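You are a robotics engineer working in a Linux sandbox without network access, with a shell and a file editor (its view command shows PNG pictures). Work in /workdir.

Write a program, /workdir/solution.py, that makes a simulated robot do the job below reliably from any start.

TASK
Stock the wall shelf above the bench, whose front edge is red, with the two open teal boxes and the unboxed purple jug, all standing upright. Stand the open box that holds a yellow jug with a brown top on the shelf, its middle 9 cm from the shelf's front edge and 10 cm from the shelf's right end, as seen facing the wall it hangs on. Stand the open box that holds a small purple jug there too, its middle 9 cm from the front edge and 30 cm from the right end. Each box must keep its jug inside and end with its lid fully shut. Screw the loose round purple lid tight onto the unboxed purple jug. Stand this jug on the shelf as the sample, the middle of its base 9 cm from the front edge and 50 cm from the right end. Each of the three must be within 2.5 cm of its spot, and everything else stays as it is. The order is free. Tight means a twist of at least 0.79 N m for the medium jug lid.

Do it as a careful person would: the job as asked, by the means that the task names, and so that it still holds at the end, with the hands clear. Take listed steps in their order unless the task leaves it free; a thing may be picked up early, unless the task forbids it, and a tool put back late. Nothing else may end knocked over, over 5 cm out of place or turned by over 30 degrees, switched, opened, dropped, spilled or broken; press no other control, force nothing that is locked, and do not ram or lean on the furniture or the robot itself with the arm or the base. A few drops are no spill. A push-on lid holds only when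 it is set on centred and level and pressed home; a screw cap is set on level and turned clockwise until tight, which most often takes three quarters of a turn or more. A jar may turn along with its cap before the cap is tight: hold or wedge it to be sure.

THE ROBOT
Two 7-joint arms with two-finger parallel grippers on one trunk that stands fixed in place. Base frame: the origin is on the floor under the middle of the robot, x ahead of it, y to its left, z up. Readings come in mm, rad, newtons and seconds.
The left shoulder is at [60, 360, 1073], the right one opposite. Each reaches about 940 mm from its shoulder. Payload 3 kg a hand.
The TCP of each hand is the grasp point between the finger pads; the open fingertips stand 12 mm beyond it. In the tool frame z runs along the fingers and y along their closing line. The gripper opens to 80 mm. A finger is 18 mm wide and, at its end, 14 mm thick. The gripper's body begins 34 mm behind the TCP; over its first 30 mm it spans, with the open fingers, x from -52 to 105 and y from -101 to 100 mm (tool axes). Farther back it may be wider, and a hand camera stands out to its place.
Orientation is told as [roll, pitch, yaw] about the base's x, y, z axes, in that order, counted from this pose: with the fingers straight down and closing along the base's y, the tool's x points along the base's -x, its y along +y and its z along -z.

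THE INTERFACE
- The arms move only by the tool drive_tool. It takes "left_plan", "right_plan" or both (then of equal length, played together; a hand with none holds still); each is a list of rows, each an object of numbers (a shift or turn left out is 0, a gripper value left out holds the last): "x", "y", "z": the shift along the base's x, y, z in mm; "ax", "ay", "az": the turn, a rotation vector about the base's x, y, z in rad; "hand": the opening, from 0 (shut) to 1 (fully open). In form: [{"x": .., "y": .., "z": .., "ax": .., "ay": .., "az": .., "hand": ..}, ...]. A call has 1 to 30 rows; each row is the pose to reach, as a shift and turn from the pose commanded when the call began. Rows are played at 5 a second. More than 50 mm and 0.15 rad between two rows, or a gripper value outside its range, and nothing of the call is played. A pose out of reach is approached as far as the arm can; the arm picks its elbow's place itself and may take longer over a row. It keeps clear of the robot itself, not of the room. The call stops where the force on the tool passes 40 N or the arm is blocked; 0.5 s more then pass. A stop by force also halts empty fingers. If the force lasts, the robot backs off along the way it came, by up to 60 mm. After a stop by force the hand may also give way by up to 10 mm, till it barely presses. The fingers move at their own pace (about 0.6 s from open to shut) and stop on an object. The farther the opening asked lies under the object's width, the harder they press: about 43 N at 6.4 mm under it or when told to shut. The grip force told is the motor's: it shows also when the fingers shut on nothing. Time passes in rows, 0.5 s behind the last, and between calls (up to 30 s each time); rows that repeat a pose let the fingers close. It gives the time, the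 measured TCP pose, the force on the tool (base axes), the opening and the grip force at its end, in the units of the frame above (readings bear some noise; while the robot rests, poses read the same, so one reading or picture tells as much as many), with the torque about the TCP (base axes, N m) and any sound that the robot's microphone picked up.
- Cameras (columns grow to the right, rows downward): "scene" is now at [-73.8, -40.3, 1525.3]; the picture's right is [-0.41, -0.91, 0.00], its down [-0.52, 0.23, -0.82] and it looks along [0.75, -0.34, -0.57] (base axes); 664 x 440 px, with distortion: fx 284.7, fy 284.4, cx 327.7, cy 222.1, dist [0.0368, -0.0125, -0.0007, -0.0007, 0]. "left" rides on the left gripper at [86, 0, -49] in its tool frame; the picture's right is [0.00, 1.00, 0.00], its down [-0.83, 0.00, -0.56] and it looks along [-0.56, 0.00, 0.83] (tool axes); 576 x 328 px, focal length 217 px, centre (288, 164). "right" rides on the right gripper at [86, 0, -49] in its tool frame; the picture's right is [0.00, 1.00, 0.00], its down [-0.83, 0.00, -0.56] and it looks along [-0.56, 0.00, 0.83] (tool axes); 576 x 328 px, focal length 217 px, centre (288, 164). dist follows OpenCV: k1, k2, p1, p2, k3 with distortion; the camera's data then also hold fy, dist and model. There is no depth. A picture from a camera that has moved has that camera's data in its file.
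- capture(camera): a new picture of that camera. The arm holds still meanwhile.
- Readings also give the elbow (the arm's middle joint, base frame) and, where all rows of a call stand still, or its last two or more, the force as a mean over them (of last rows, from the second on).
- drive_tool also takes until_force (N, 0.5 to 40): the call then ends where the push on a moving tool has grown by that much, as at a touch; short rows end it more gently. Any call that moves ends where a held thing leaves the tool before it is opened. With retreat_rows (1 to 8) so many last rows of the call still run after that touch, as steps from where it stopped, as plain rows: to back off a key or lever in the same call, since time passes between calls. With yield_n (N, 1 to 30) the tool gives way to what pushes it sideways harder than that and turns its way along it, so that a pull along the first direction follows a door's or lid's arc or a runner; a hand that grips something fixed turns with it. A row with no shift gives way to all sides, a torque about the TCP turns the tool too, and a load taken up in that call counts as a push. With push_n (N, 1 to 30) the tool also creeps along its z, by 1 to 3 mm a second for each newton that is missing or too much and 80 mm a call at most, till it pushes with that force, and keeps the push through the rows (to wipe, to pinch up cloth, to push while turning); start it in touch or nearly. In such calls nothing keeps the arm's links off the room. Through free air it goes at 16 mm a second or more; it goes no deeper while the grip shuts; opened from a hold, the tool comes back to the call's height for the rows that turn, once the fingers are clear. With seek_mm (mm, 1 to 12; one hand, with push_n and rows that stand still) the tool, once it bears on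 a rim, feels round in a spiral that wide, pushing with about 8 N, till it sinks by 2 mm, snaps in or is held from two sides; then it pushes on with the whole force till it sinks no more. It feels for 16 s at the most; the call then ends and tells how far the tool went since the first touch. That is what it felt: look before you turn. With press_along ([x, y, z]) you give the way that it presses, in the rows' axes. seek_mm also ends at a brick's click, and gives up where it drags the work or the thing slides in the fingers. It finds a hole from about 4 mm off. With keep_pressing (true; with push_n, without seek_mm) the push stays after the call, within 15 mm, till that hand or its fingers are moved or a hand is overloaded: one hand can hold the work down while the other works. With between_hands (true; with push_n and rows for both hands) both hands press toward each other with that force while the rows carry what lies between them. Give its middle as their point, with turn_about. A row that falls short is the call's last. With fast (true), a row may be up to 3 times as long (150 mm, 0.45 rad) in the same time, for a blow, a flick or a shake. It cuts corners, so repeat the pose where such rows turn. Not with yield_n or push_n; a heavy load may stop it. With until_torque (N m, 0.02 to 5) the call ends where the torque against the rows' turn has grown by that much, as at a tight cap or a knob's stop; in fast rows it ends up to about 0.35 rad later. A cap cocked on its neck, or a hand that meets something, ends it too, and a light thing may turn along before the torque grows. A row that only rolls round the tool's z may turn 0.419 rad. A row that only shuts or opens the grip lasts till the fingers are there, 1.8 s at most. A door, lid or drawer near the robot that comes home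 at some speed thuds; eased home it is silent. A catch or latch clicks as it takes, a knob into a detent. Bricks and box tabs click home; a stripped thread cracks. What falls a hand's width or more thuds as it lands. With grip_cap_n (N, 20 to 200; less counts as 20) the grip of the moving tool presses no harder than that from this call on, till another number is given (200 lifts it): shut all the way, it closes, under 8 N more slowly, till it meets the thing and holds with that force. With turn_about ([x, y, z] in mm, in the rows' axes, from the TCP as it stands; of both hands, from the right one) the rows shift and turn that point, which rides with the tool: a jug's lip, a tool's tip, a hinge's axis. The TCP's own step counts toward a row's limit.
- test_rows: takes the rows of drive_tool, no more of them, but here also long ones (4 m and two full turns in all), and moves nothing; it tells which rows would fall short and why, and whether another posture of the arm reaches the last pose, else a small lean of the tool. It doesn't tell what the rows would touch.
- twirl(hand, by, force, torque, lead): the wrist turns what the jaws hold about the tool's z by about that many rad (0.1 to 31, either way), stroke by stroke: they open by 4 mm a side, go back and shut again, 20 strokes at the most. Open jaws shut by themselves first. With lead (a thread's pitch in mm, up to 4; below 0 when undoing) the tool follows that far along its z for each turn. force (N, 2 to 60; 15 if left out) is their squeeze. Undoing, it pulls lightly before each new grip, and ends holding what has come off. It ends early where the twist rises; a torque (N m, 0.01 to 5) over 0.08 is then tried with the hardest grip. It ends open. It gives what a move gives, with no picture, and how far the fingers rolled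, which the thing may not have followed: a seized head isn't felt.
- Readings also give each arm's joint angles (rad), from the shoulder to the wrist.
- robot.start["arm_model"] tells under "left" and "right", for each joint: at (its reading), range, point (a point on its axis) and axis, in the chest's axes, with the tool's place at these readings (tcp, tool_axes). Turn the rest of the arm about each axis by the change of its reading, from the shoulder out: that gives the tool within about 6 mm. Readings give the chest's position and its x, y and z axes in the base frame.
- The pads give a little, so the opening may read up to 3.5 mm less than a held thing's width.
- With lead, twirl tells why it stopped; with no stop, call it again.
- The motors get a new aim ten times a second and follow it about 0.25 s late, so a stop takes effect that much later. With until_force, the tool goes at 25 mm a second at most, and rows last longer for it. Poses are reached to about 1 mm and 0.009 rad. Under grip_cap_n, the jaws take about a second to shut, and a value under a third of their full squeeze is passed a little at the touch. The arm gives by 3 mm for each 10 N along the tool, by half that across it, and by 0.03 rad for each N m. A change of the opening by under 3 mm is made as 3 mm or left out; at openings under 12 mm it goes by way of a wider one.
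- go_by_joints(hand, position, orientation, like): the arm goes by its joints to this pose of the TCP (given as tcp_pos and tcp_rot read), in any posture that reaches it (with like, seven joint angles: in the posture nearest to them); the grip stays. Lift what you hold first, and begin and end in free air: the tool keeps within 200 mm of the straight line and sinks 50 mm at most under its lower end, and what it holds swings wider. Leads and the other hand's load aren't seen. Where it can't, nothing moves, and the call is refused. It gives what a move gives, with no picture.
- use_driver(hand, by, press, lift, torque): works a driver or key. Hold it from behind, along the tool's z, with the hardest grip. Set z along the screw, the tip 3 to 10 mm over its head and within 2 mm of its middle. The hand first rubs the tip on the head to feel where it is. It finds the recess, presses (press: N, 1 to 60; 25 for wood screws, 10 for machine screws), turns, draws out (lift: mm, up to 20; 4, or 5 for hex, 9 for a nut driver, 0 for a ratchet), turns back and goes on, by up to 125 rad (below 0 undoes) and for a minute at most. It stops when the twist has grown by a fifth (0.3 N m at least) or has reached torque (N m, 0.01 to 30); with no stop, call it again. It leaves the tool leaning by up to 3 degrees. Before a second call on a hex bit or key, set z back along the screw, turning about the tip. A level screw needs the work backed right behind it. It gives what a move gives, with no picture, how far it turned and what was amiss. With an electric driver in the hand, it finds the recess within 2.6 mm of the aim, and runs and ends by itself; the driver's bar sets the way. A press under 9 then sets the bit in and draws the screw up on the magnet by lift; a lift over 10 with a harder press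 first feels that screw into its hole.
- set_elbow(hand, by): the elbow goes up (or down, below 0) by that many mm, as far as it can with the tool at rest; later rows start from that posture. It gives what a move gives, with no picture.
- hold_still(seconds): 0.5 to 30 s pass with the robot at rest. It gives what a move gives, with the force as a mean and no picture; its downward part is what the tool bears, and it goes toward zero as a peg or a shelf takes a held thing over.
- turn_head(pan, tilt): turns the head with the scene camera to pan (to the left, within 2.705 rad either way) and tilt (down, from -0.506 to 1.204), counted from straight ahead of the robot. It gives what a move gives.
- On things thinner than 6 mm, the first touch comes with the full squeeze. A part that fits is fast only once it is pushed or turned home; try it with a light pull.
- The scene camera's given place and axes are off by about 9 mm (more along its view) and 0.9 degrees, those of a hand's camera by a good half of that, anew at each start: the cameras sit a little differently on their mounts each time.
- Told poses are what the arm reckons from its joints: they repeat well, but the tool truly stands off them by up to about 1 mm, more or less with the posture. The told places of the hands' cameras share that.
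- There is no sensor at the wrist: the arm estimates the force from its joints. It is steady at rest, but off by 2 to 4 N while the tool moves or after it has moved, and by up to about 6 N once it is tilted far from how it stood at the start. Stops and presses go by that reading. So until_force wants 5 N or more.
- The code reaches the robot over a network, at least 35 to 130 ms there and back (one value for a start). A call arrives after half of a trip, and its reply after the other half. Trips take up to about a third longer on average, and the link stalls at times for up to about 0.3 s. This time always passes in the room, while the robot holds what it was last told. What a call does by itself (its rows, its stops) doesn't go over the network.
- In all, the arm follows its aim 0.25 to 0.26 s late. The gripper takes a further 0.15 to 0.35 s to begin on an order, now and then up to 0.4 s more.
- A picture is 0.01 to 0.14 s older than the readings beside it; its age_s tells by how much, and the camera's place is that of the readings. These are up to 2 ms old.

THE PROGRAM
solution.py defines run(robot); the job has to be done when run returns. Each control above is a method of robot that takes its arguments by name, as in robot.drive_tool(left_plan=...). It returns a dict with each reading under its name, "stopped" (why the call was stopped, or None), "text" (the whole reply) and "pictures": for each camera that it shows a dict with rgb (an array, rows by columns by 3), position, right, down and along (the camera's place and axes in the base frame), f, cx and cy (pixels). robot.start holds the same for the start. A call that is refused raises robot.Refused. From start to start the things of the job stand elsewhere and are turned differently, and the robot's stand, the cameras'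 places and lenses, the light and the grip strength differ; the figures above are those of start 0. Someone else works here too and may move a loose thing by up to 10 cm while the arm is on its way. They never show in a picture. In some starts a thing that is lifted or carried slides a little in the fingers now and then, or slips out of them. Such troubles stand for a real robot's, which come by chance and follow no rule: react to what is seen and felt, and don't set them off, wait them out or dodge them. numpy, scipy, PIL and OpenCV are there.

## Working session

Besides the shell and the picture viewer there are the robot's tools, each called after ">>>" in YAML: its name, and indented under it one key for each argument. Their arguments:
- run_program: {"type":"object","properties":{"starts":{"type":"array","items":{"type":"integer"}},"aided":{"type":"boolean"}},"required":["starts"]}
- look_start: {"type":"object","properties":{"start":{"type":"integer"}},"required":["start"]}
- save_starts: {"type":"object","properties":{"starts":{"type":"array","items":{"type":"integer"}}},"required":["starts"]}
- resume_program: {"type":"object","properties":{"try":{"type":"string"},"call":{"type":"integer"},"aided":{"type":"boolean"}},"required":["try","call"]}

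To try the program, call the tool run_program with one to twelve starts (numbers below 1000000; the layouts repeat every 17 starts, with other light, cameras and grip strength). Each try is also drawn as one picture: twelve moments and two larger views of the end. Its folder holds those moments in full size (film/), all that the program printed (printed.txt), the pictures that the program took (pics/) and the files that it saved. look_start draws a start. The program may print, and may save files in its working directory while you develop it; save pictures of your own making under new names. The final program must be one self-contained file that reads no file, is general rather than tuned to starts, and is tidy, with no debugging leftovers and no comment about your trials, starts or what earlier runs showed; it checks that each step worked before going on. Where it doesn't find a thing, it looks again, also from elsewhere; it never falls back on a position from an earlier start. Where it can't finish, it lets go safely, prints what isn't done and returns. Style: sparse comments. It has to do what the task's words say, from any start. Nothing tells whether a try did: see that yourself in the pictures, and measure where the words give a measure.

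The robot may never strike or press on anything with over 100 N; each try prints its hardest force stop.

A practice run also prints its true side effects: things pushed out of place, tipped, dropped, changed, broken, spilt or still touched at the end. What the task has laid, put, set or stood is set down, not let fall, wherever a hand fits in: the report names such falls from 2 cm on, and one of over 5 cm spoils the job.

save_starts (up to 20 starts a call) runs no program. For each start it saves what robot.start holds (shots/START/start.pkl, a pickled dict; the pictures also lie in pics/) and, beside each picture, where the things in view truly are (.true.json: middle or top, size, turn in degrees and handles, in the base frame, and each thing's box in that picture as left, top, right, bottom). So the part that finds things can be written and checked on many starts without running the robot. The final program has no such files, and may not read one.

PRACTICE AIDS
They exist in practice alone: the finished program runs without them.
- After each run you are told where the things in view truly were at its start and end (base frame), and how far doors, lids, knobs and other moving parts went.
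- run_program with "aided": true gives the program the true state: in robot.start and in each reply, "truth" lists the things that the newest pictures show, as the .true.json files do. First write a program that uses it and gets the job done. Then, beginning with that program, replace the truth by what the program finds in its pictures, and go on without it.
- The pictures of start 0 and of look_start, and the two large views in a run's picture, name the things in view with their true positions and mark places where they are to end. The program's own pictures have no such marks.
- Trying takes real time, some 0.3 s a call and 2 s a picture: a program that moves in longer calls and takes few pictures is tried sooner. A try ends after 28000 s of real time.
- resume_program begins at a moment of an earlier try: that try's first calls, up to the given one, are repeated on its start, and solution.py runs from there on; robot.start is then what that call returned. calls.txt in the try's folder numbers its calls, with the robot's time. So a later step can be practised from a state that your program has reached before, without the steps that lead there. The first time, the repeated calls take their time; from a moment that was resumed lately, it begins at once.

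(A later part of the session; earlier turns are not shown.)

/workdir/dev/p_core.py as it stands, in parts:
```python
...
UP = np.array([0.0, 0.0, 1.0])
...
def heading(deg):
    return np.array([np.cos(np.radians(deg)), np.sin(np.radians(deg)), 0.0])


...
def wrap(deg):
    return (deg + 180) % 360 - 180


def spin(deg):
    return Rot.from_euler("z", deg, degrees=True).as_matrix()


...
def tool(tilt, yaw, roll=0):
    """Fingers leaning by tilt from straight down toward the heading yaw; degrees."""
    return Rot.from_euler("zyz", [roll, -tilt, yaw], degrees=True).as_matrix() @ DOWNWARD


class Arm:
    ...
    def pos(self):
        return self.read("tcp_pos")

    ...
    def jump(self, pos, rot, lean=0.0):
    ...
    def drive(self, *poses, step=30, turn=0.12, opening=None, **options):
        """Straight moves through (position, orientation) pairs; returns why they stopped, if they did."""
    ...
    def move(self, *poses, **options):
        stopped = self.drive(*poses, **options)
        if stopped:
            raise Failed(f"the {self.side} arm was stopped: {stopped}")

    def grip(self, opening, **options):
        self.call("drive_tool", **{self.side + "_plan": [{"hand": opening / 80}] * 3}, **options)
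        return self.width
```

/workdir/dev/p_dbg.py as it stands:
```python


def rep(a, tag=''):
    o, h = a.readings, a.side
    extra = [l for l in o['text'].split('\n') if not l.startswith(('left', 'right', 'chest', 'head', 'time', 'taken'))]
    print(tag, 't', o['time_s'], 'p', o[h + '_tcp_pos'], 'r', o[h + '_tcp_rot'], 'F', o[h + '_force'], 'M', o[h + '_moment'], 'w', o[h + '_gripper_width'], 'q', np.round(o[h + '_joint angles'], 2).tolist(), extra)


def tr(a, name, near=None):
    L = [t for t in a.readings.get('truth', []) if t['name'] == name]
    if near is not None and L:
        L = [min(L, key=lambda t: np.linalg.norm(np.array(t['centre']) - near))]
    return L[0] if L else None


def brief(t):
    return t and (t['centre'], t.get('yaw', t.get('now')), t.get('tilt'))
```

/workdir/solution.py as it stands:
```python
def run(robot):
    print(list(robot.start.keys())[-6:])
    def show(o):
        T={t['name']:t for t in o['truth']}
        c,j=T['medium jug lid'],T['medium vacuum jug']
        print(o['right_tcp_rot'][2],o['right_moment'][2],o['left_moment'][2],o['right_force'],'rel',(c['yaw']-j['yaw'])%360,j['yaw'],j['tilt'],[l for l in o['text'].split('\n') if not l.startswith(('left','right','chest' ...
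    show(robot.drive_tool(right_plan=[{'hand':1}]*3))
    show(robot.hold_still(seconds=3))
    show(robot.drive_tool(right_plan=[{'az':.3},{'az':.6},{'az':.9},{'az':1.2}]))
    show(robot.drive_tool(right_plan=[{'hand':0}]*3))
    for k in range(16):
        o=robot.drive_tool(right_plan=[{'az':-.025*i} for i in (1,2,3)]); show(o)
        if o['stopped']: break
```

>>> resume_program:
  try: "runs/005_start0"
  call: 74
  aided: true

```text
start 0: the program ran to its end; ended at 142 s after 19 calls; force stops 0; side effects: display jug is still touched; picture: runs/006_start0/film.png
truly, at the start (base frame, mm): small jug box middle [680.0, -200.0, 916.0], turned 180.0 degrees; display shelf top [695.0, -555.0, 1200.0], turned 90.0 degrees; small jug box lid middle [680.0, -288.0, 1053.0], turned to 133.7 degrees (shut 0.0, open 170.0); small jug box middle [420.0, -200.0, 916.0], turned 180.0 degrees; small jug box lid middle [420.0, -288.0, 1053.0], turned to 133.7 degrees (shut 0.0, open 170.0); medium vacuum jug middle [612.0, -34.0, 907.0], turned -180.0 degrees
truly, at the end (base frame, mm): small jug box middle [680.0, -200.0, 916.0], turned 180.0 degrees; display shelf top [695.0, -555.0, 1200.0], turned 90.0 degrees; small jug box lid middle [680.0, -288.0, 1053.0], turned to 133.7 degrees (shut 0.0, open 170.0); small jug box middle [420.0, -200.0, 916.0], turned 180.0 degrees; small jug box lid middle [420.0, -288.0, 1053.0], turned to 133.7 degrees (shut 0.0, open 170.0); medium vacuum jug middle [589.0, 32.0, 911.0], turned 84.0 degrees; medium jug lid middle [581.0, 21.0, 995.0], turned 174.0 degrees; small jug lid middle [695.0, -200.0, 968.0], turned 180.0 degrees; small vacuum jug middle [679.0, -200.0, 898.0], turned 180.0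 degrees; small jug lid middle [435.0, -200.0, 968.0], turned 180.0 degrees; small vacuum jug middle [419.0, -200.0, 898.0], turned 180.0 degrees
truly, parts that move: small jug box lid turns from 0 (shut) to 170 (open) degrees: 133.7 at the start, 133.7 to 133.7 on the way, 133.7 at the end; small jug box lid turns from 0 (shut) to 170 (open) degrees: 133.7 at the start, 133.7 to 133.7 on the way, 133.7 at the end; shopping basket right handle turns from 90 (shut) to -12 (open) degrees: 90 at the start, 90 to 90 on the way, 90 at the end
['chest position', 'chest axes', 'head pan, tilt', 'truth', 'pictures', 'arm_model']
-0.328 0.06 -0.02 [3.4, -1.4, 0.1] rel 90.0 104.0 1 []
-0.328 0.06 -0.04 [3.3, -1.3, 0.0] rel 90.0 104.0 1 []
0.88 -0.11 0.04 [4.3, 3.6, -0.6] rel 90.0 104.0 1 []
0.874 -0.1 -0.06 [2.0, 2.7, 0.1] rel 90.0 106.0 0 []
0.831 0.84 -0.21 [-1.0, 0.4, 1.6] rel 90.0 103.0 0 []
0.766 1.16 -0.16 [-7.4, -0.6, 1.8] rel 90.0 100.0 0 []
0.7 1.29 -0.19 [-9.8, -0.8, 1.9] rel 90.0 99.0 0 []
0.626 1.44 -0.25 [-12.7, -0.4, 1.6] rel 90.0 96.0 0 []
0.553 1.44 -0.19 [-12.7, -0.1, 1.8] rel 89.0 95.0 0 []
0.48 1.53 -0.23 [-12.5, 2.7, 2.7] rel 89.0 93.0 1 []
0.37 0.67 -0.26 [-7.6, 3.6, 0.3] rel 89.0 94.0 0 []
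0.312 1.22 -0.29 [-7.4, 0.1, 0.3] rel 89.0 92.0 0 []
0.222 0.65 -0.25 [-3.8, 0.5, 0.7] rel 89.0 92.0 0 []
0.142 0.64 -0.17 [-3.4, 0.1, 3.5] rel 89.0 91.0 0 []
0.052 0.14 -0.07 [-0.4, -2.3, 2.1] rel 90.0 91.0 1 []
-0.021 0.21 -0.01 [0.8, -4.2, 3.6] rel 89.0 91.0 1 []
-0.112 -0.01 -0.12 [4.4, -6.7, 4.2] rel 90.0 90.0 2 []
-0.185 -0.21 0.23 [7.2, -7.8, 5.8] rel 90.0 90.0 3 []
-0.258 0.06 0.29 [2.4, -1.9, 1.4] rel 90.0 84.0 6 ['stopped in row 3 (right hand): the held thing left the tool; the commanded pose is now the measured one']
```

```bash
cd /workdir; cat > dev/e5.py <<'E'


def run(robot):
    import json
    rd=dict(robot.start); R=Arm(robot,'right',rd); L=Arm(robot,'left',rd)
    log=[]; seen={}
    oc=Arm.call
    def call(self,name,**k):
        o=oc(self,name,**k)
        ex=[l for l in o['text'].split('\n') if not l.startswith(('left','right','chest','head','time','taken'))]
        if ex and 'as much as was asked' not in ex[-1]: print('   !',rd['time_s'],name,ex)
        return o
    Arm.call=call
    def look(tag,c='right'):
        R.call('capture',camera=c); log.append((tag,c,rd['truth'],rd['right_tcp_pos'],rd['right_tcp_rot'])); json.dump(log,open('truth.json','w'))
    def jug():
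        t=tr(R,'medium vacuum jug'); J=np.array(t['centre'])-16*heading(t['yaw']); J[2]=t['foot_top_z'][0]; return J,t['yaw']
    def cap(): return np.array(tr(R,'medium jug lid')['centre'])+UP*8
    Y=tr(R,'display shelf')['top'][1]+20; by=Y+335
    L.jump(np.array([330,380,1250.]),tool(0,-10))
    R.jump(np.array([400,by-20,1300.]),tool(0,0)); look('over'); look('over','scene')
    J,a=jug(); C=cap(); print('start',J,a,C)
    for k,(t,y,r,d) in enumerate([(0,20,0,120),(0,110,0,80),(0,200,0,120),(30,20,180,130)]):
        G=tool(t,y,r); R.jump(C-G[:,2]*(d+100),G); look('cal'); print('cap',cap()); C=cap()
    R.jump(np.array([330,Y+250,1350.]),tool(30,-60)); look('shelf')
    R.jump(np.array([520,Y+230,1380.]),tool(10,-70)); look('shelf')
    R.jump(J+UP*290,tool(0,45)); look('jug'); J,a=jug(); print('jug',J,a)
    R.move((J+UP*225,tool(0,a+225))); look('jug2'); J,a=jug(); print('jug',J,a)
    R.move((J+UP*200,None)); R.move((J+UP*171,None),until_force=8); R.grip(0); print('neck',R.width,rd['right_finger_force'],brief(tr(R,'medium vacuum jug')))
    W=np.array([620,by+215,820.])
    R.move((J+UP*183,None),(W+UP*183,tool(0,-25)),step=15); look('jugheld'); print('held',R.width,brief(tr(R,'medium vacuum jug')))
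    R.drive((W+UP*165,None),until_force=7); R.grip(80)
    R.move((W+UP*260,None)); look('jug'); print(jug())
    R.jump(C+UP*240,tool(0,60)); look('cap'); C=cap(); print('cap',C)
    R.move((C+UP*45,None)); look('cap2'); C=cap(); print('cap',C)
    R.move((C+UP*25,None)); R.move((C-UP*2,None),until_force=8); R.grip(0); print('cap',R.width,cap())
    R.move((C+UP*250,None)); look('capheld'); print('held',R.width,cap()-R.pos)
    R.jump(W+UP*270,tool(0,200)); look('mouth'); print('held',R.width,cap()-R.pos)
    J,a=jug(); h=heading(a); G=tool(52,a+180); p=J+75*h+UP*97
    L.jump(p+h*60+UP*120,G,0.3); L.move((p+h*50,G),opening=40)
    L.move((p,G),until_force=8); L.grip(0)
    look('mouth'); J,a=jug(); print(J,a,L.width,cap()-R.pos)
    R.move((J+UP*205,tool(0,200))); R.move((J+UP*205,tool(0,200)))
    R.drive((J+UP*170,None),until_force=6); print('touch',R.pos-J,cap()-J)
    rel=lambda:(tr(R,'medium jug lid')['yaw']-jug()[1])%360
    r0=rel()
    def regrip(G,dz=3):
        R.grip(80); R.move((R.pos+UP*60,None)); R.jump(R.pos,G); look('capon'); C=cap()
        R.move((C+UP*22,G)); R.move((C-UP*dz,G),until_force=8); R.grip(0)
    for s in range(4):
        st=R.drive(*[(R.pos,spin(-60*k)@R.rot) for k in (1,2,3)],turn=.11,push_n=8,until_torque=0.45); print('stroke',(r0-rel())%360,cap()-jug()[0],st and st[:80])
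        if st: break
        regrip(tool(0,200))
    regrip(tool(0,a+20))
    R.call('drive_tool',right_plan=[{}]*4,push_n=15); m0=rd['right_moment'][2]; ms=[]
    for k in range(20):
        R.call('drive_tool',right_plan=[{'az':-.02},{'az':-.04},{'az':-.04},{'az':-.04}]); ms.append((round(rd['right_moment'][2],2),(r0-rel())%360))
        if rd['right_moment'][2]>1.2: break
    print('tight',m0,ms,rd['right_force'],rd['right_finger_force'])
    R.grip(80); R.move((R.pos+UP*70,None))
    L.grip(40); L.move((p+h*60,G),(p+h*80+UP*150,G)); L.jump(np.array([330,380,1250.]),tool(0,-10))
    G=tool(50,-20,180); C=cap()
    R.jump(C-G[:,2]*70+UP*20,G); look('capon'); C=cap(); off=-UP*4-heading(-20)*3
    R.move((C+off-G[:,2]*50,G)); R.move((C+off,G),until_force=8); R.grip(0); print('carry',R.width,brief(tr(R,'medium vacuum jug')))
    R.move((R.pos+UP*40,None),step=12); look('jugheld2'); print(R.width,brief(tr(R,'medium vacuum jug')),cap()-R.pos)
    G=tool(50,-35,180); off=-UP*4-heading(-35)*3; S=np.array([775,Y,1200+179.])+off
    R.move((R.pos+UP*250,None),(np.array([700,Y+220,1420.]),G),step=25); look('jugheld2'); print(R.width,brief(tr(R,'medium vacuum jug')),cap()-R.pos)
    R.move((S+UP*40,G),(S+UP*15,G),step=20); rep(R,'over')
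    R.drive((S-UP*15,G),until_force=7); R.grip(80); R.move((R.pos-G[:,2]*60+UP*10,G)); look('jugdone'); print('JUG',jug(),brief(tr(R,'medium vacuum jug')))
    R.move((np.array([560,Y+200,1430.]),G))
    for bx,X,tilt in ((680,575,11.5),(420,375,5)):
        R.jump(np.array([bx-30,by,1200.]),tool(0,0)); look('box')
        def box(near):
            t=tr(R,'small jug box',near); return np.array(t['centre'])+UP*96.5,wrap(t['yaw']+180)
        B,b=box([bx,by,916]); print('box',B,b)
        G=tool(tilt,b); R.move((B+heading(b+90)*51+heading(b)*8+UP*90,G),opening=32); look('box2'); B,b=box(B); print('box',B,b)
        G=tool(tilt,b); p=B+heading(b+90)*51+heading(b)*8
        R.move((p+UP*20,G)); R.move((p-UP*20,G),until_force=8); R.grip(0); look('boxheld'); print('grip',R.width,box(B))
        R.move((R.pos+UP*40,None),step=12); look('boxheld'); print(R.width,box(R.pos)[0]-R.pos,rd['right_force'])
        G=tool(tilt,0); S=np.array([X+8,Y+51,1373.])
        R.move((np.array([R.pos[0],max(R.pos[1],Y+330),1300.]),None),(np.array([X+8,Y+310,1413.]),G),step=25); look('boxheld'); print(R.width,box(R.pos)[0]-R.pos,rd['right_force'])
        R.move((S+UP*40,G),(S+UP*12,G),step=20)
        R.move((S+UP*12-[0,56,0],G),until_force=10); rep(R,'wall'); print(brief(tr(R,'small jug box lid',R.pos)))
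        R.move((S+UP*12,G),step=15); R.drive((S-UP*15,G),until_force=6); R.grip(32); R.move((S+UP*45,G),(S+[-60,70,70],G))
        G=tool(78,-28,-90); H=np.array([X,Y-52.5,1393])
        R.jump(H+[-73.5-110,110,100],G); look('boxup'); B,b=box(H); lid=tr(R,'small jug box lid',H)['now']; print('BOX',B,b,lid)
        H=B-heading(b+90)*52.5
        def at(a,r,n,ov):
            a=np.radians(a); return H+heading(b)*(ov-73.5)+heading(b+90)*(r*np.cos(a)-n*np.sin(a))+UP*(r*np.sin(a)+n*np.cos(a))
        p=at(lid,68,26,0)
        R.move((p-heading(b)*60+heading(b+90)*40,G),(p-heading(b)*25,G)); R.move((p,G),until_force=8); look('hook')
        R.move(*[(at(a,70,18,min(8,(lid-a)/8)),G) for a in np.linspace(lid-8,12,9)],step=10); print(brief(tr(R,'small jug box lid',H)),box(H))
        R.drive((at(0,72,5,8),G),until_force=7); rep(R,'press'); print(R.pos-H,brief(tr(R,'small jug box lid',H)),box(H))
        R.move((R.pos+UP*30,G),(H+[-73.5-110,110,100],G)); look('boxdone'); print('DONE',brief(tr(R,'small jug box lid',H)),box(H))
        R.jump(np.array([380,Y+260,1400.]),tool(10,0))
    look('end','scene')
E
cat dev/p_core.py dev/p_dbg.py dev/e5.py > solution.py
```

```text
(no output)
```

>>> run_program:
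  starts: [0]
  aided: true

```text
start 0: the program crashed; ended at 4 s after 4 calls; force stops 0; side effects: none; picture: runs/007_start0/film.png
truly, at the start (base frame, mm): small jug box middle [680.0, -200.0, 916.0], turned 180.0 degrees; display shelf top [695.0, -555.0, 1200.0], turned 90.0 degrees; small jug box lid middle [680.0, -288.0, 1053.0], turned to 133.7 degrees (shut 0.0, open 170.0); small jug box middle [420.0, -200.0, 916.0], turned 180.0 degrees; small jug box lid middle [420.0, -288.0, 1053.0], turned to 133.7 degrees (shut 0.0, open 170.0); medium vacuum jug middle [612.0, -34.0, 907.0], turned -180.0 degrees
truly, at the end (base frame, mm): small jug box middle [680.0, -200.0, 916.0], turned 180.0 degrees; display shelf top [695.0, -555.0, 1200.0], turned 90.0 degrees; small jug box lid middle [680.0, -288.0, 1053.0], turned to 133.7 degrees (shut 0.0, open 170.0); small jug box middle [420.0, -200.0, 916.0], turned 180.0 degrees; small jug box lid middle [420.0, -288.0, 1053.0], turned to 133.7 degrees (shut 0.0, open 170.0); medium vacuum jug middle [612.0, -34.0, 907.0], turned -180.0 degrees; small jug lid middle [435.0, -200.0, 968.0], turned 180.0 degrees; small vacuum jug middle [419.0, -200.0, 898.0], turned 180.0 degrees; small jug lid middle [695.0, -200.0, 968.0], turned 180.0 degrees
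truly, parts that move: small jug box lid turns from 0 (shut) to 170 (open) degrees: 133.7 at the start, 133.7 to 133.7 on the way, 133.7 at the end; small jug box lid turns from 0 (shut) to 170 (open) degrees: 133.7 at the start, 133.7 to 133.7 on the way, 133.7 at the end
Traceback (most recent call last):
  File "solution.py", line 187, in run
    J,a=jug(); C=cap(); print('start',J,a,C)
                 ~~~^^
  File "solution.py", line 183, in cap
    def cap(): return np.array(tr(R,'medium jug lid')['centre'])+UP*8
                               ~~~~~~~~~~~~~~~~~~~~~~^^^^^^^^^^
TypeError: 'NoneType' object is not subscriptable
```

```bash
cd /workdir; sed -i "s|    J,a=jug(); C=cap(); print('start',J,a,C)|    J,a=jug(); R.jump(np.array([420,by+190,1070.]),tool(0,20)); look('cal'); C=cap(); print('start',J,a,C)|" dev/e5.py; cat dev/p_core.py dev/p_dbg.py dev/e5.py > solution.py
```

```text
(no output)
```

>>> run_program:
  starts: [0]
  aided: true

```text
start 0: the program crashed; ended at 243 s after 149 calls; force stops 0; side effects: none; picture: runs/008_start0/film.png
truly, at the start (base frame, mm): small jug box middle [680.0, -200.0, 916.0], turned 180.0 degrees; display shelf top [695.0, -555.0, 1200.0], turned 90.0 degrees; small jug box lid middle [680.0, -288.0, 1053.0], turned to 133.7 degrees (shut 0.0, open 170.0); small jug box middle [420.0, -200.0, 916.0], turned 180.0 degrees; small jug box lid middle [420.0, -288.0, 1053.0], turned to 133.7 degrees (shut 0.0, open 170.0); medium vacuum jug middle [612.0, -34.0, 907.0], turned -180.0 degrees
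truly, at the end (base frame, mm): small jug box middle [574.0, -535.0, 1296.0], turned 180.0 degrees; display shelf top [695.0, -555.0, 1200.0], turned 90.0 degrees; small jug box lid middle [574.0, -598.0, 1446.0], turned to 103.5 degrees (shut 0.0, open 170.0); small jug box middle [420.0, -200.0, 916.0], turned 180.0 degrees; small jug box lid middle [420.0, -288.0, 1053.0], turned to 133.7 degrees (shut 0.0, open 170.0); medium vacuum jug middle [789.0, -529.0, 1287.0], turned 25.0 degrees; small jug lid middle [589.0, -535.0, 1348.0], turned -180.0 degrees; small vacuum jug middle [573.0, -535.0, 1278.0], turned -180.0 degrees; medium jug lid middle [774.0, -536.0, 1371.0], turned 170.0 degrees
truly, parts that move: small jug box lid turns from 0 (shut) to 170 (open) degrees: 133.7 at the start, 133.7 to 133.7 on the way, 133.7 at the end; small jug box lid turns from 0 (shut) to 170 (open) degrees: 133.7 at the start, 133.7 to 133.7 on the way, 133.7 at the end; shopping basket right handle turns from 90 (shut) to -12 (open) degrees: 90 at the start, 90 to 90 on the way, 90 at the end; small jug box lid turns from 0 (shut) to 170 (open) degrees: 129.5 at the start, 129.5 to 129.5 on the way, 129.5 at the end; small jug box lid turns from 0 (shut) to 170 (open) degrees: 129.2 at the start, 129.2 to 129.2 on the way, 129.2 at the end; small jug box lid turns from 0 (shut) to 170 (open) degrees: 129.2 at the start, 129.1 to 129.2 on the way, 129.1 at the end; small jug box lid turns from 0 (shut) to 170 (open) degrees: 128.9 at the start, 128.9 to 128.9 on the way, 128.9 at the end; small jug box lid turns from 0 (shut) to 170 (open) degrees: 128.9 at the start, 128.9 to 128.9 on the way, 128.9 at the end
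80.5       ] [5.27677707e-01 3.50819326e-02 1.83000000e+02]
stroke 178.0 [ 5.57280900e-02 -7.83095739e-01  1.80000000e+02] None
stroke 333.0 [-5.00905055e-02 -1.19261574e-01  1.79000000e+02] None
stroke 334.0 [  0.32754459   1.08764967 179.        ] None
stroke 334.0 [-3.27544588e-01 -8.76496741e-02  1.79000000e+02] None
tight 0.09 [(0.29, 335.0), (0.33, 335.0), (0.13, 335.0), (0.27, 335.0), (0.19, 335.0), (0.22, 335.0), (0.26, 335.0), (0.25, 335.0), (0.2, 335.0), (0.09, 335.0), (0.24, 335.0), (0.21, 335.0), (0.15, 335.0), (0.26, 335.0), (0.24, 335.0), (0.27, 335.0), (0.23, 335.0), (0.21, 336.0), (0.14, 336.0), (0.22, 335.0)] [3.7, 0.2, 14.8] 42.5
carry 70.0 ([602.0, -65.0, 907.0], 40.0, 0)
69.8 ([602.0, -65.0, 947.0], 40.0, 0) [ 1.4 -0.8  3.5]
69.8 ([717.0, -310.0, 1332.0], 25.0, 1) [ 1.9 -1.5  4.3]
over t 205.7 p [772.2, -533.6, 1390.6] r [0.0, 0.867, 2.534] F [0.6, 0.6, -2.5] M [-0.15, 0.07, -0.07] w 69.8 q [0.19, 0.22, -0.44, 1.32, -0.29, 0.83, -2.63] []
JUG (array([ 774.49907541, -535.76189219, 1200.        ]), 25.0) ([789.0, -529.0, 1287.0], 25.0, 0)
box [ 678.  -205.  1012.5] 3.0
box [ 678.  -205.  1012.5] 3.0
grip 2.8 (array([ 678. , -205. , 1012.5]), 3.0)
2.8 [ -5.3 -51.5  20.1] [2.9, -0.7, -4.6]
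2.8 [ -8.6 -51.2  20.6] [4.3, -1.9, -5.0]
wall t 237.1 p [583.6, -540.4, 1384.4] r [-0.003, -0.203, 0.0] F [3.1, 0.1, -4.3] M [0.02, 0.2, 0.02] w 2.8 q [-0.04, -0.01, -0.32, 1.31, 0.06, 1.65, -0.34] []
([576.0, -656.0, 1457.0], 104.1, None)
Traceback (most recent call last):
  File "solution.py", line 251, in run
    R.jump(H+[-73.5-110,110,100],G); look('boxup'); B,b=box(H); lid=tr(R,'small jug box lid',H)['now']; print('BOX',B,b,lid)
    ~~~~~~^^^^^^^^^^^^^^^^^^^^^^^^^
  File "solution.py", line 116, in jump
    reply = self.call("go_by_joints", hand=self.side, position=list(map(float, pos)),
  File "solution.py", line 174, in call
    o=oc(self,name,**k)
  File "solution.py", line 69, in call
    reply = getattr(self.robot, name)(**args)
Refused: it found no way there; nothing moved
```

```bash
cd /workdir; head -22 runs/008_start0/printed.txt | cut -c1-230; sed -n '40,75p' runs/008_start0/calls.txt | paste -sd' '
```

```text
start [628. -34. 820.] -180.0 [420.   0. 836.]
cap [420.   0. 836.]
cap [420.   0. 836.]
cap [420.   0. 836.]
cap [420.   0. 836.]
jug [628. -34. 820.] -180.0
jug [628. -34. 820.] -180.0
neck 62.3 42.7 ([613.0, -35.0, 907.0], -180.0, 0)
held 62.3 ([616.0, 30.0, 921.0], 110.0, 0)
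(array([621.47232229,  14.96491807, 820.        ]), 110.0)
cap [420.   0. 836.]
cap [420.   0. 836.]
cap 70.1 [421.  -1. 836.]
held 70.1 [0.4 0.2 1.9]
held 70.1 [ 0.5 -0.1  1.9]
[589.47232229 -72.03508193 820.        ] 110.0 0.0 [1.  0.  1.8]
touch [  0.22767771   0.33508193 180.5       ] [5.27677707e-01 3.50819326e-02 1.83000000e+02]
stroke 178.0 [ 5.57280900e-02 -7.83095739e-01  1.80000000e+02] None
stroke 333.0 [-5.00905055e-02 -1.19261574e-01  1.79000000e+02] None
stroke 334.0 [  0.32754459   1.08764967 179.        ] None
stroke 334.0 [-3.27544588e-01 -8.76496741e-02  1.79000000e+02] None
tight 0.09 [(0.29, 335.0), (0.33, 335.0), (0.13, 335.0), (0.27, 335.0), (0.19, 335.0), (0.22, 335.0), (0.26, 335.0), (0.25, 335.0), (0.2, 335.0), (0.09, 335.0), (0.24, 335.0), (0.21, 335.0), (0.15, 335.0), (0.26, 335.0), (0.24, 33
40 48.6 s capture 41 52.9 s go_by_joints 42 53.0 s capture 43 56.1 s go_by_joints 44 57.6 s drive_tool 45 60.2 s drive_tool 46 62.0 s drive_tool 47 62.0 s capture 48 63.4 s drive_tool 49 64.2 s drive_tool 50 66.1 s drive_tool 51 72.6 s drive_tool 52 74.6 s drive_tool 53 75.6 s drive_tool 54 80.5 s go_by_joints 55 80.6 s capture 56 81.5 s drive_tool 57 83.2 s drive_tool 58 84.8 s drive_tool 59 91.3 s drive_tool 60 93.1 s drive_tool 61 94.1 s drive_tool 62 99.0 s go_by_joints 63 99.1 s capture 64 100.0 s drive_tool 65 101.6 s drive_tool 66 103.1 s drive_tool 67 109.7 s drive_tool 68 111.7 s drive_tool 69 112.6 s drive_tool 70 117.6 s go_by_joints 71 117.6 s capture 72 118.6 s drive_tool 73 120.1 s drive_tool 74 122.2 s drive_tool 75 128.8 s drive_tool
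```

View /workdir/runs/008_start0/film.png

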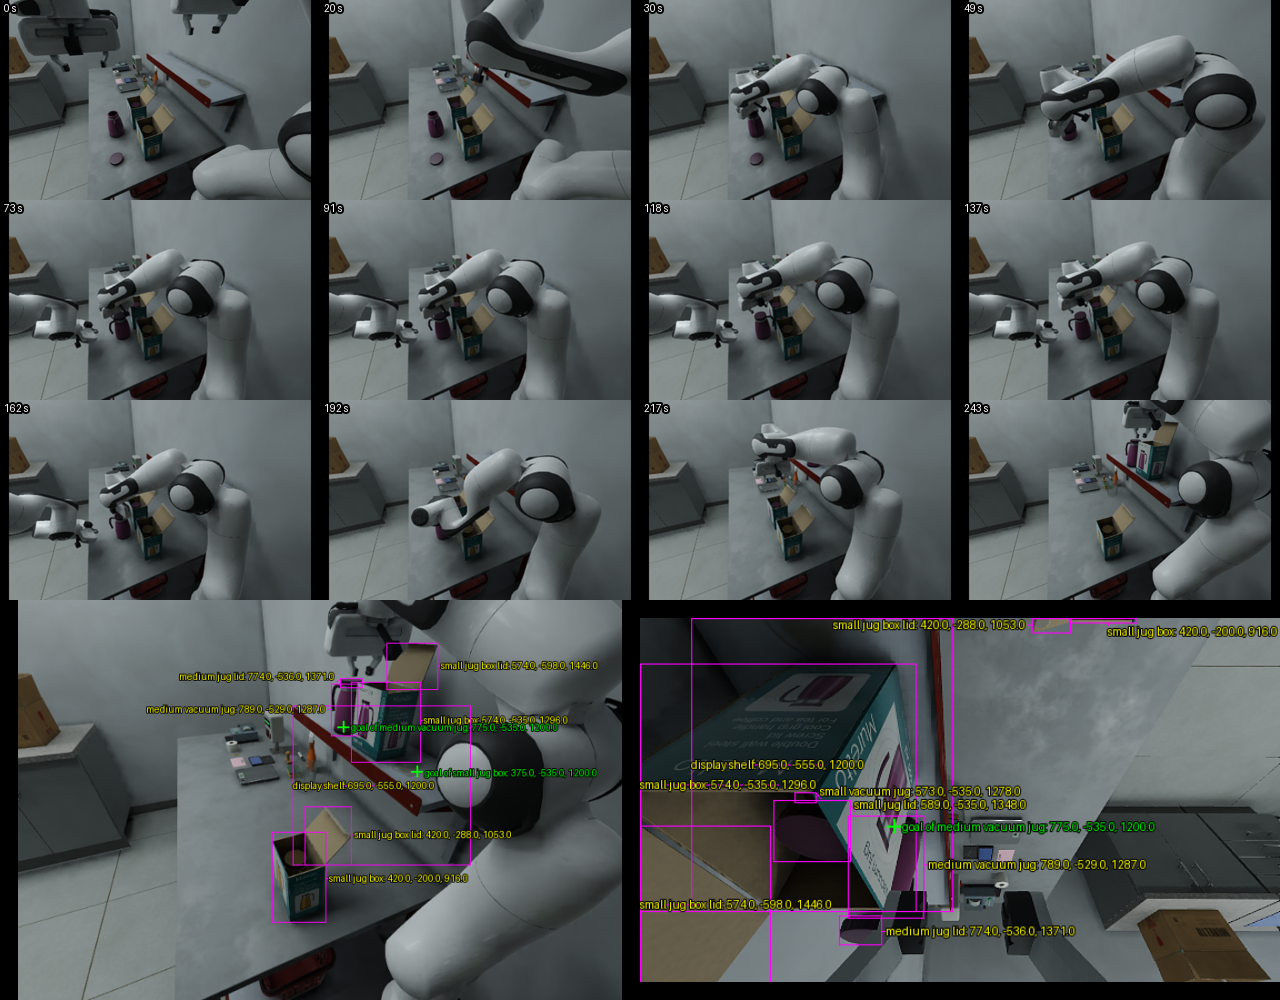

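```bash
cd /workdir; ls; ls dev runs; cat dev/p_core.py; cat dev/p_dbg.py
```

```text
dev
pics
runs
shots
solution.py
start0
summ.py
dev:
base.py
cam.py
e1.py
e2.py
e3.py
e4.py
e5.py
fake.py
kin.py
p_core.py
p_dbg.py
s1.py
s2.py
sheet.py

runs:
002_start0
003_start0
004_start0
005_start0
006_start0
007_start0
008_start0
import cv2
import numpy as np
from scipy.ndimage import map_coordinates
from scipy.optimize import least_squares
from scipy.spatial.transform import Rotation as Rot

UP = np.array([0.0, 0.0, 1.0])
DOWNWARD = np.diag([-1.0, 1.0, -1.0])


class Failed(Exception):
    pass


def unit(v):
    return np.asarray(v, float) / np.linalg.norm(v)


def heading(deg):
    return np.array([np.cos(np.radians(deg)), np.sin(np.radians(deg)), 0.0])


def bearing(v):
    return np.degrees(np.arctan2(v[1], v[0]))


def wrap(deg):
    return (deg + 180) % 360 - 180


def spin(deg):
    return Rot.from_euler("z", deg, degrees=True).as_matrix()


def turn_between(a, b):
    return Rot.from_matrix(b @ a.T).as_rotvec()


def tool(tilt, yaw, roll=0):
    """Fingers leaning by tilt from straight down toward the heading yaw; degrees."""
    return Rot.from_euler("zyz", [roll, -tilt, yaw], degrees=True).as_matrix() @ DOWNWARD


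class Arm:
    def __init__(self, robot, side, readings):
        self.robot, self.side, self.readings = robot, side, readings
        self.model = robot.start["arm_model"][side]
        self.chest = np.array(robot.start["chest position"], float)
        self.low, self.high = np.array(self.model["range"]).T
        self.axes = np.array([unit(a) for a in self.model["axis"]])
        self.shoulder = self.chest + self.model["point"][0]

    def read(self, name):
        return np.array(self.readings[f"{self.side}_{name}"], float)

    @property
    def pos(self):
        return self.read("tcp_pos")

    @property
    def rot(self):
        return Rot.from_euler("xyz", self.read("tcp_rot")).as_matrix() @ DOWNWARD

    @property
    def width(self):
        return float(self.read("gripper_width"))

    def call(self, name, **args):
        reply = getattr(self.robot, name)(**args)
        self.readings.update(reply)
        return reply

    def chain(self, q):
        turns = Rot.from_rotvec(self.axes * (q - self.model["at"])[:, None]).as_matrix()
        rot, shift, points, axes = np.eye(3), self.chest, [], []
        for point, axis, turn in zip(self.model["point"], self.axes, turns):
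            points.append(rot @ point + shift)
            axes.append(rot @ axis)
            rot, shift = rot @ turn, points[-1] - rot @ turn @ point
        return (np.array(points), np.array(axes), rot @ self.model["tcp"] + shift,
                rot @ np.transpose(self.model["tool_axes"]))

    def solve(self, pos, rot, seed):
        """Joint angles for a pose, kept near the seed and off their limits; None if there are none."""
        q, inverse_weights = np.array(seed, float), np.array([1, 3, 0.3, 3, 1, 3, 1])
        for step in range(60):
            points, axes, tcp, frame = self.chain(q)
            miss = np.r_[(pos - tcp) / 300, turn_between(frame, rot)]
            if step > 12 and np.linalg.norm(miss) < 1e-3:
                return q
            jacobian = np.vstack([np.cross(axes, tcp - points).T / 300, axes.T])
            spread = jacobian.T * inverse_weights[:, None]
            pull = 0.3 * (seed - q) * (step < 12)
            change = pull + spread @ np.linalg.solve(jacobian @ spread + 1e-3 * np.eye(6), miss - jacobian @ pull)
            q = np.clip(q + change * min(1, 0.3 / np.abs(change).max()), self.low + 0.15, self.high - 0.15)
        return None

    def posture(self, pos, rot, lean=0.0):
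        """Joint angles with the elbow up; lean swings it to the side."""
        sign = self.axes[0][2]
        swing = sign * np.radians(bearing(pos - 200 * rot[:, 2] - self.shoulder))
        seed = np.array([swing + lean, 0.3, -lean, 1.6, 0.0, 1.0, 0.0])
        axes, frame = self.chain(seed)[1::2]
        level = Rot.from_rotvec(np.cross(frame[:, 2], rot[:, 2])).as_matrix() @ frame
        roll = turn_between(level, rot) @ rot[:, 2] * (axes[6] @ frame[:, 2])
        middle = (self.low[6] + self.high[6]) / 2
        seed[6] = middle + np.radians(wrap(np.degrees(roll - middle)))
        q = self.solve(pos, rot, seed)
        return q if q is not None and abs(q[2] + lean) < 0.6 else None

    def jump(self, pos, rot, lean=0.0):
        q = self.posture(pos, rot, lean)
        if q is None:
            raise Failed(f"the {self.side} arm has no posture for {np.round(pos)}")
        angles = Rot.from_matrix(rot @ DOWNWARD).as_euler("xyz")
        reply = self.call("go_by_joints", hand=self.side, position=list(map(float, pos)),
                          orientation=angles.tolist(), like=q.tolist())
        if reply["stopped"]:
            raise Failed(f"the {self.side} arm was stopped: {reply['stopped']}")

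    def drive(self, *poses, step=30, turn=0.12, opening=None, **options):
        """Straight moves through (position, orientation) pairs; returns why they stopped, if they did."""
        path = [(self.pos, self.rot)]
        for pos, rot in poses:
            start, frame = path[-1]
            swing = np.zeros(3) if rot is None else turn_between(frame, rot)
            count = int(np.ceil(max(1, np.linalg.norm(pos - start) / step, np.linalg.norm(swing) / turn)))
            for part in np.arange(1, count + 1) / count:
                path.append((start + (pos - start) * part, Rot.from_rotvec(swing * part).as_matrix() @ frame))
        for first in range(0, len(path) - 1, 30):
            start, frame = path[first]
            rows = [dict(zip(("x", "y", "z", "ax", "ay", "az"), np.r_[pos - start, turn_between(frame, rot)].tolist()))
                    for pos, rot in path[first + 1:first + 31]]
            if opening is not None:
                rows[0]["hand"] = opening / 80
            stopped = self.call("drive_tool", **{self.side + "_plan": rows}, **options)["stopped"]
            if stopped:
                return stopped
        return None

    def move(self, *poses, **options):
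        stopped = self.drive(*poses, **options)
        if stopped:
            raise Failed(f"the {self.side} arm was stopped: {stopped}")

    def grip(self, opening, **options):
        self.call("drive_tool", **{self.side + "_plan": [{"hand": opening / 80}] * 3}, **options)
        return self.width


def rep(a, tag=''):
    o, h = a.readings, a.side
    extra = [l for l in o['text'].split('\n') if not l.startswith(('left', 'right', 'chest', 'head', 'time', 'taken'))]
    print(tag, 't', o['time_s'], 'p', o[h + '_tcp_pos'], 'r', o[h + '_tcp_rot'], 'F', o[h + '_force'], 'M', o[h + '_moment'], 'w', o[h + '_gripper_width'], 'q', np.round(o[h + '_joint angles'], 2).tolist(), extra)


def tr(a, name, near=None):
    L = [t for t in a.readings.get('truth', []) if t['name'] == name]
    if near is not None and L:
        L = [min(L, key=lambda t: np.linalg.norm(np.array(t['centre']) - near))]
    return L[0] if L else None


def brief(t):
    return t and (t['centre'], t.get('yaw', t.get('now')), t.get('tilt'))
```

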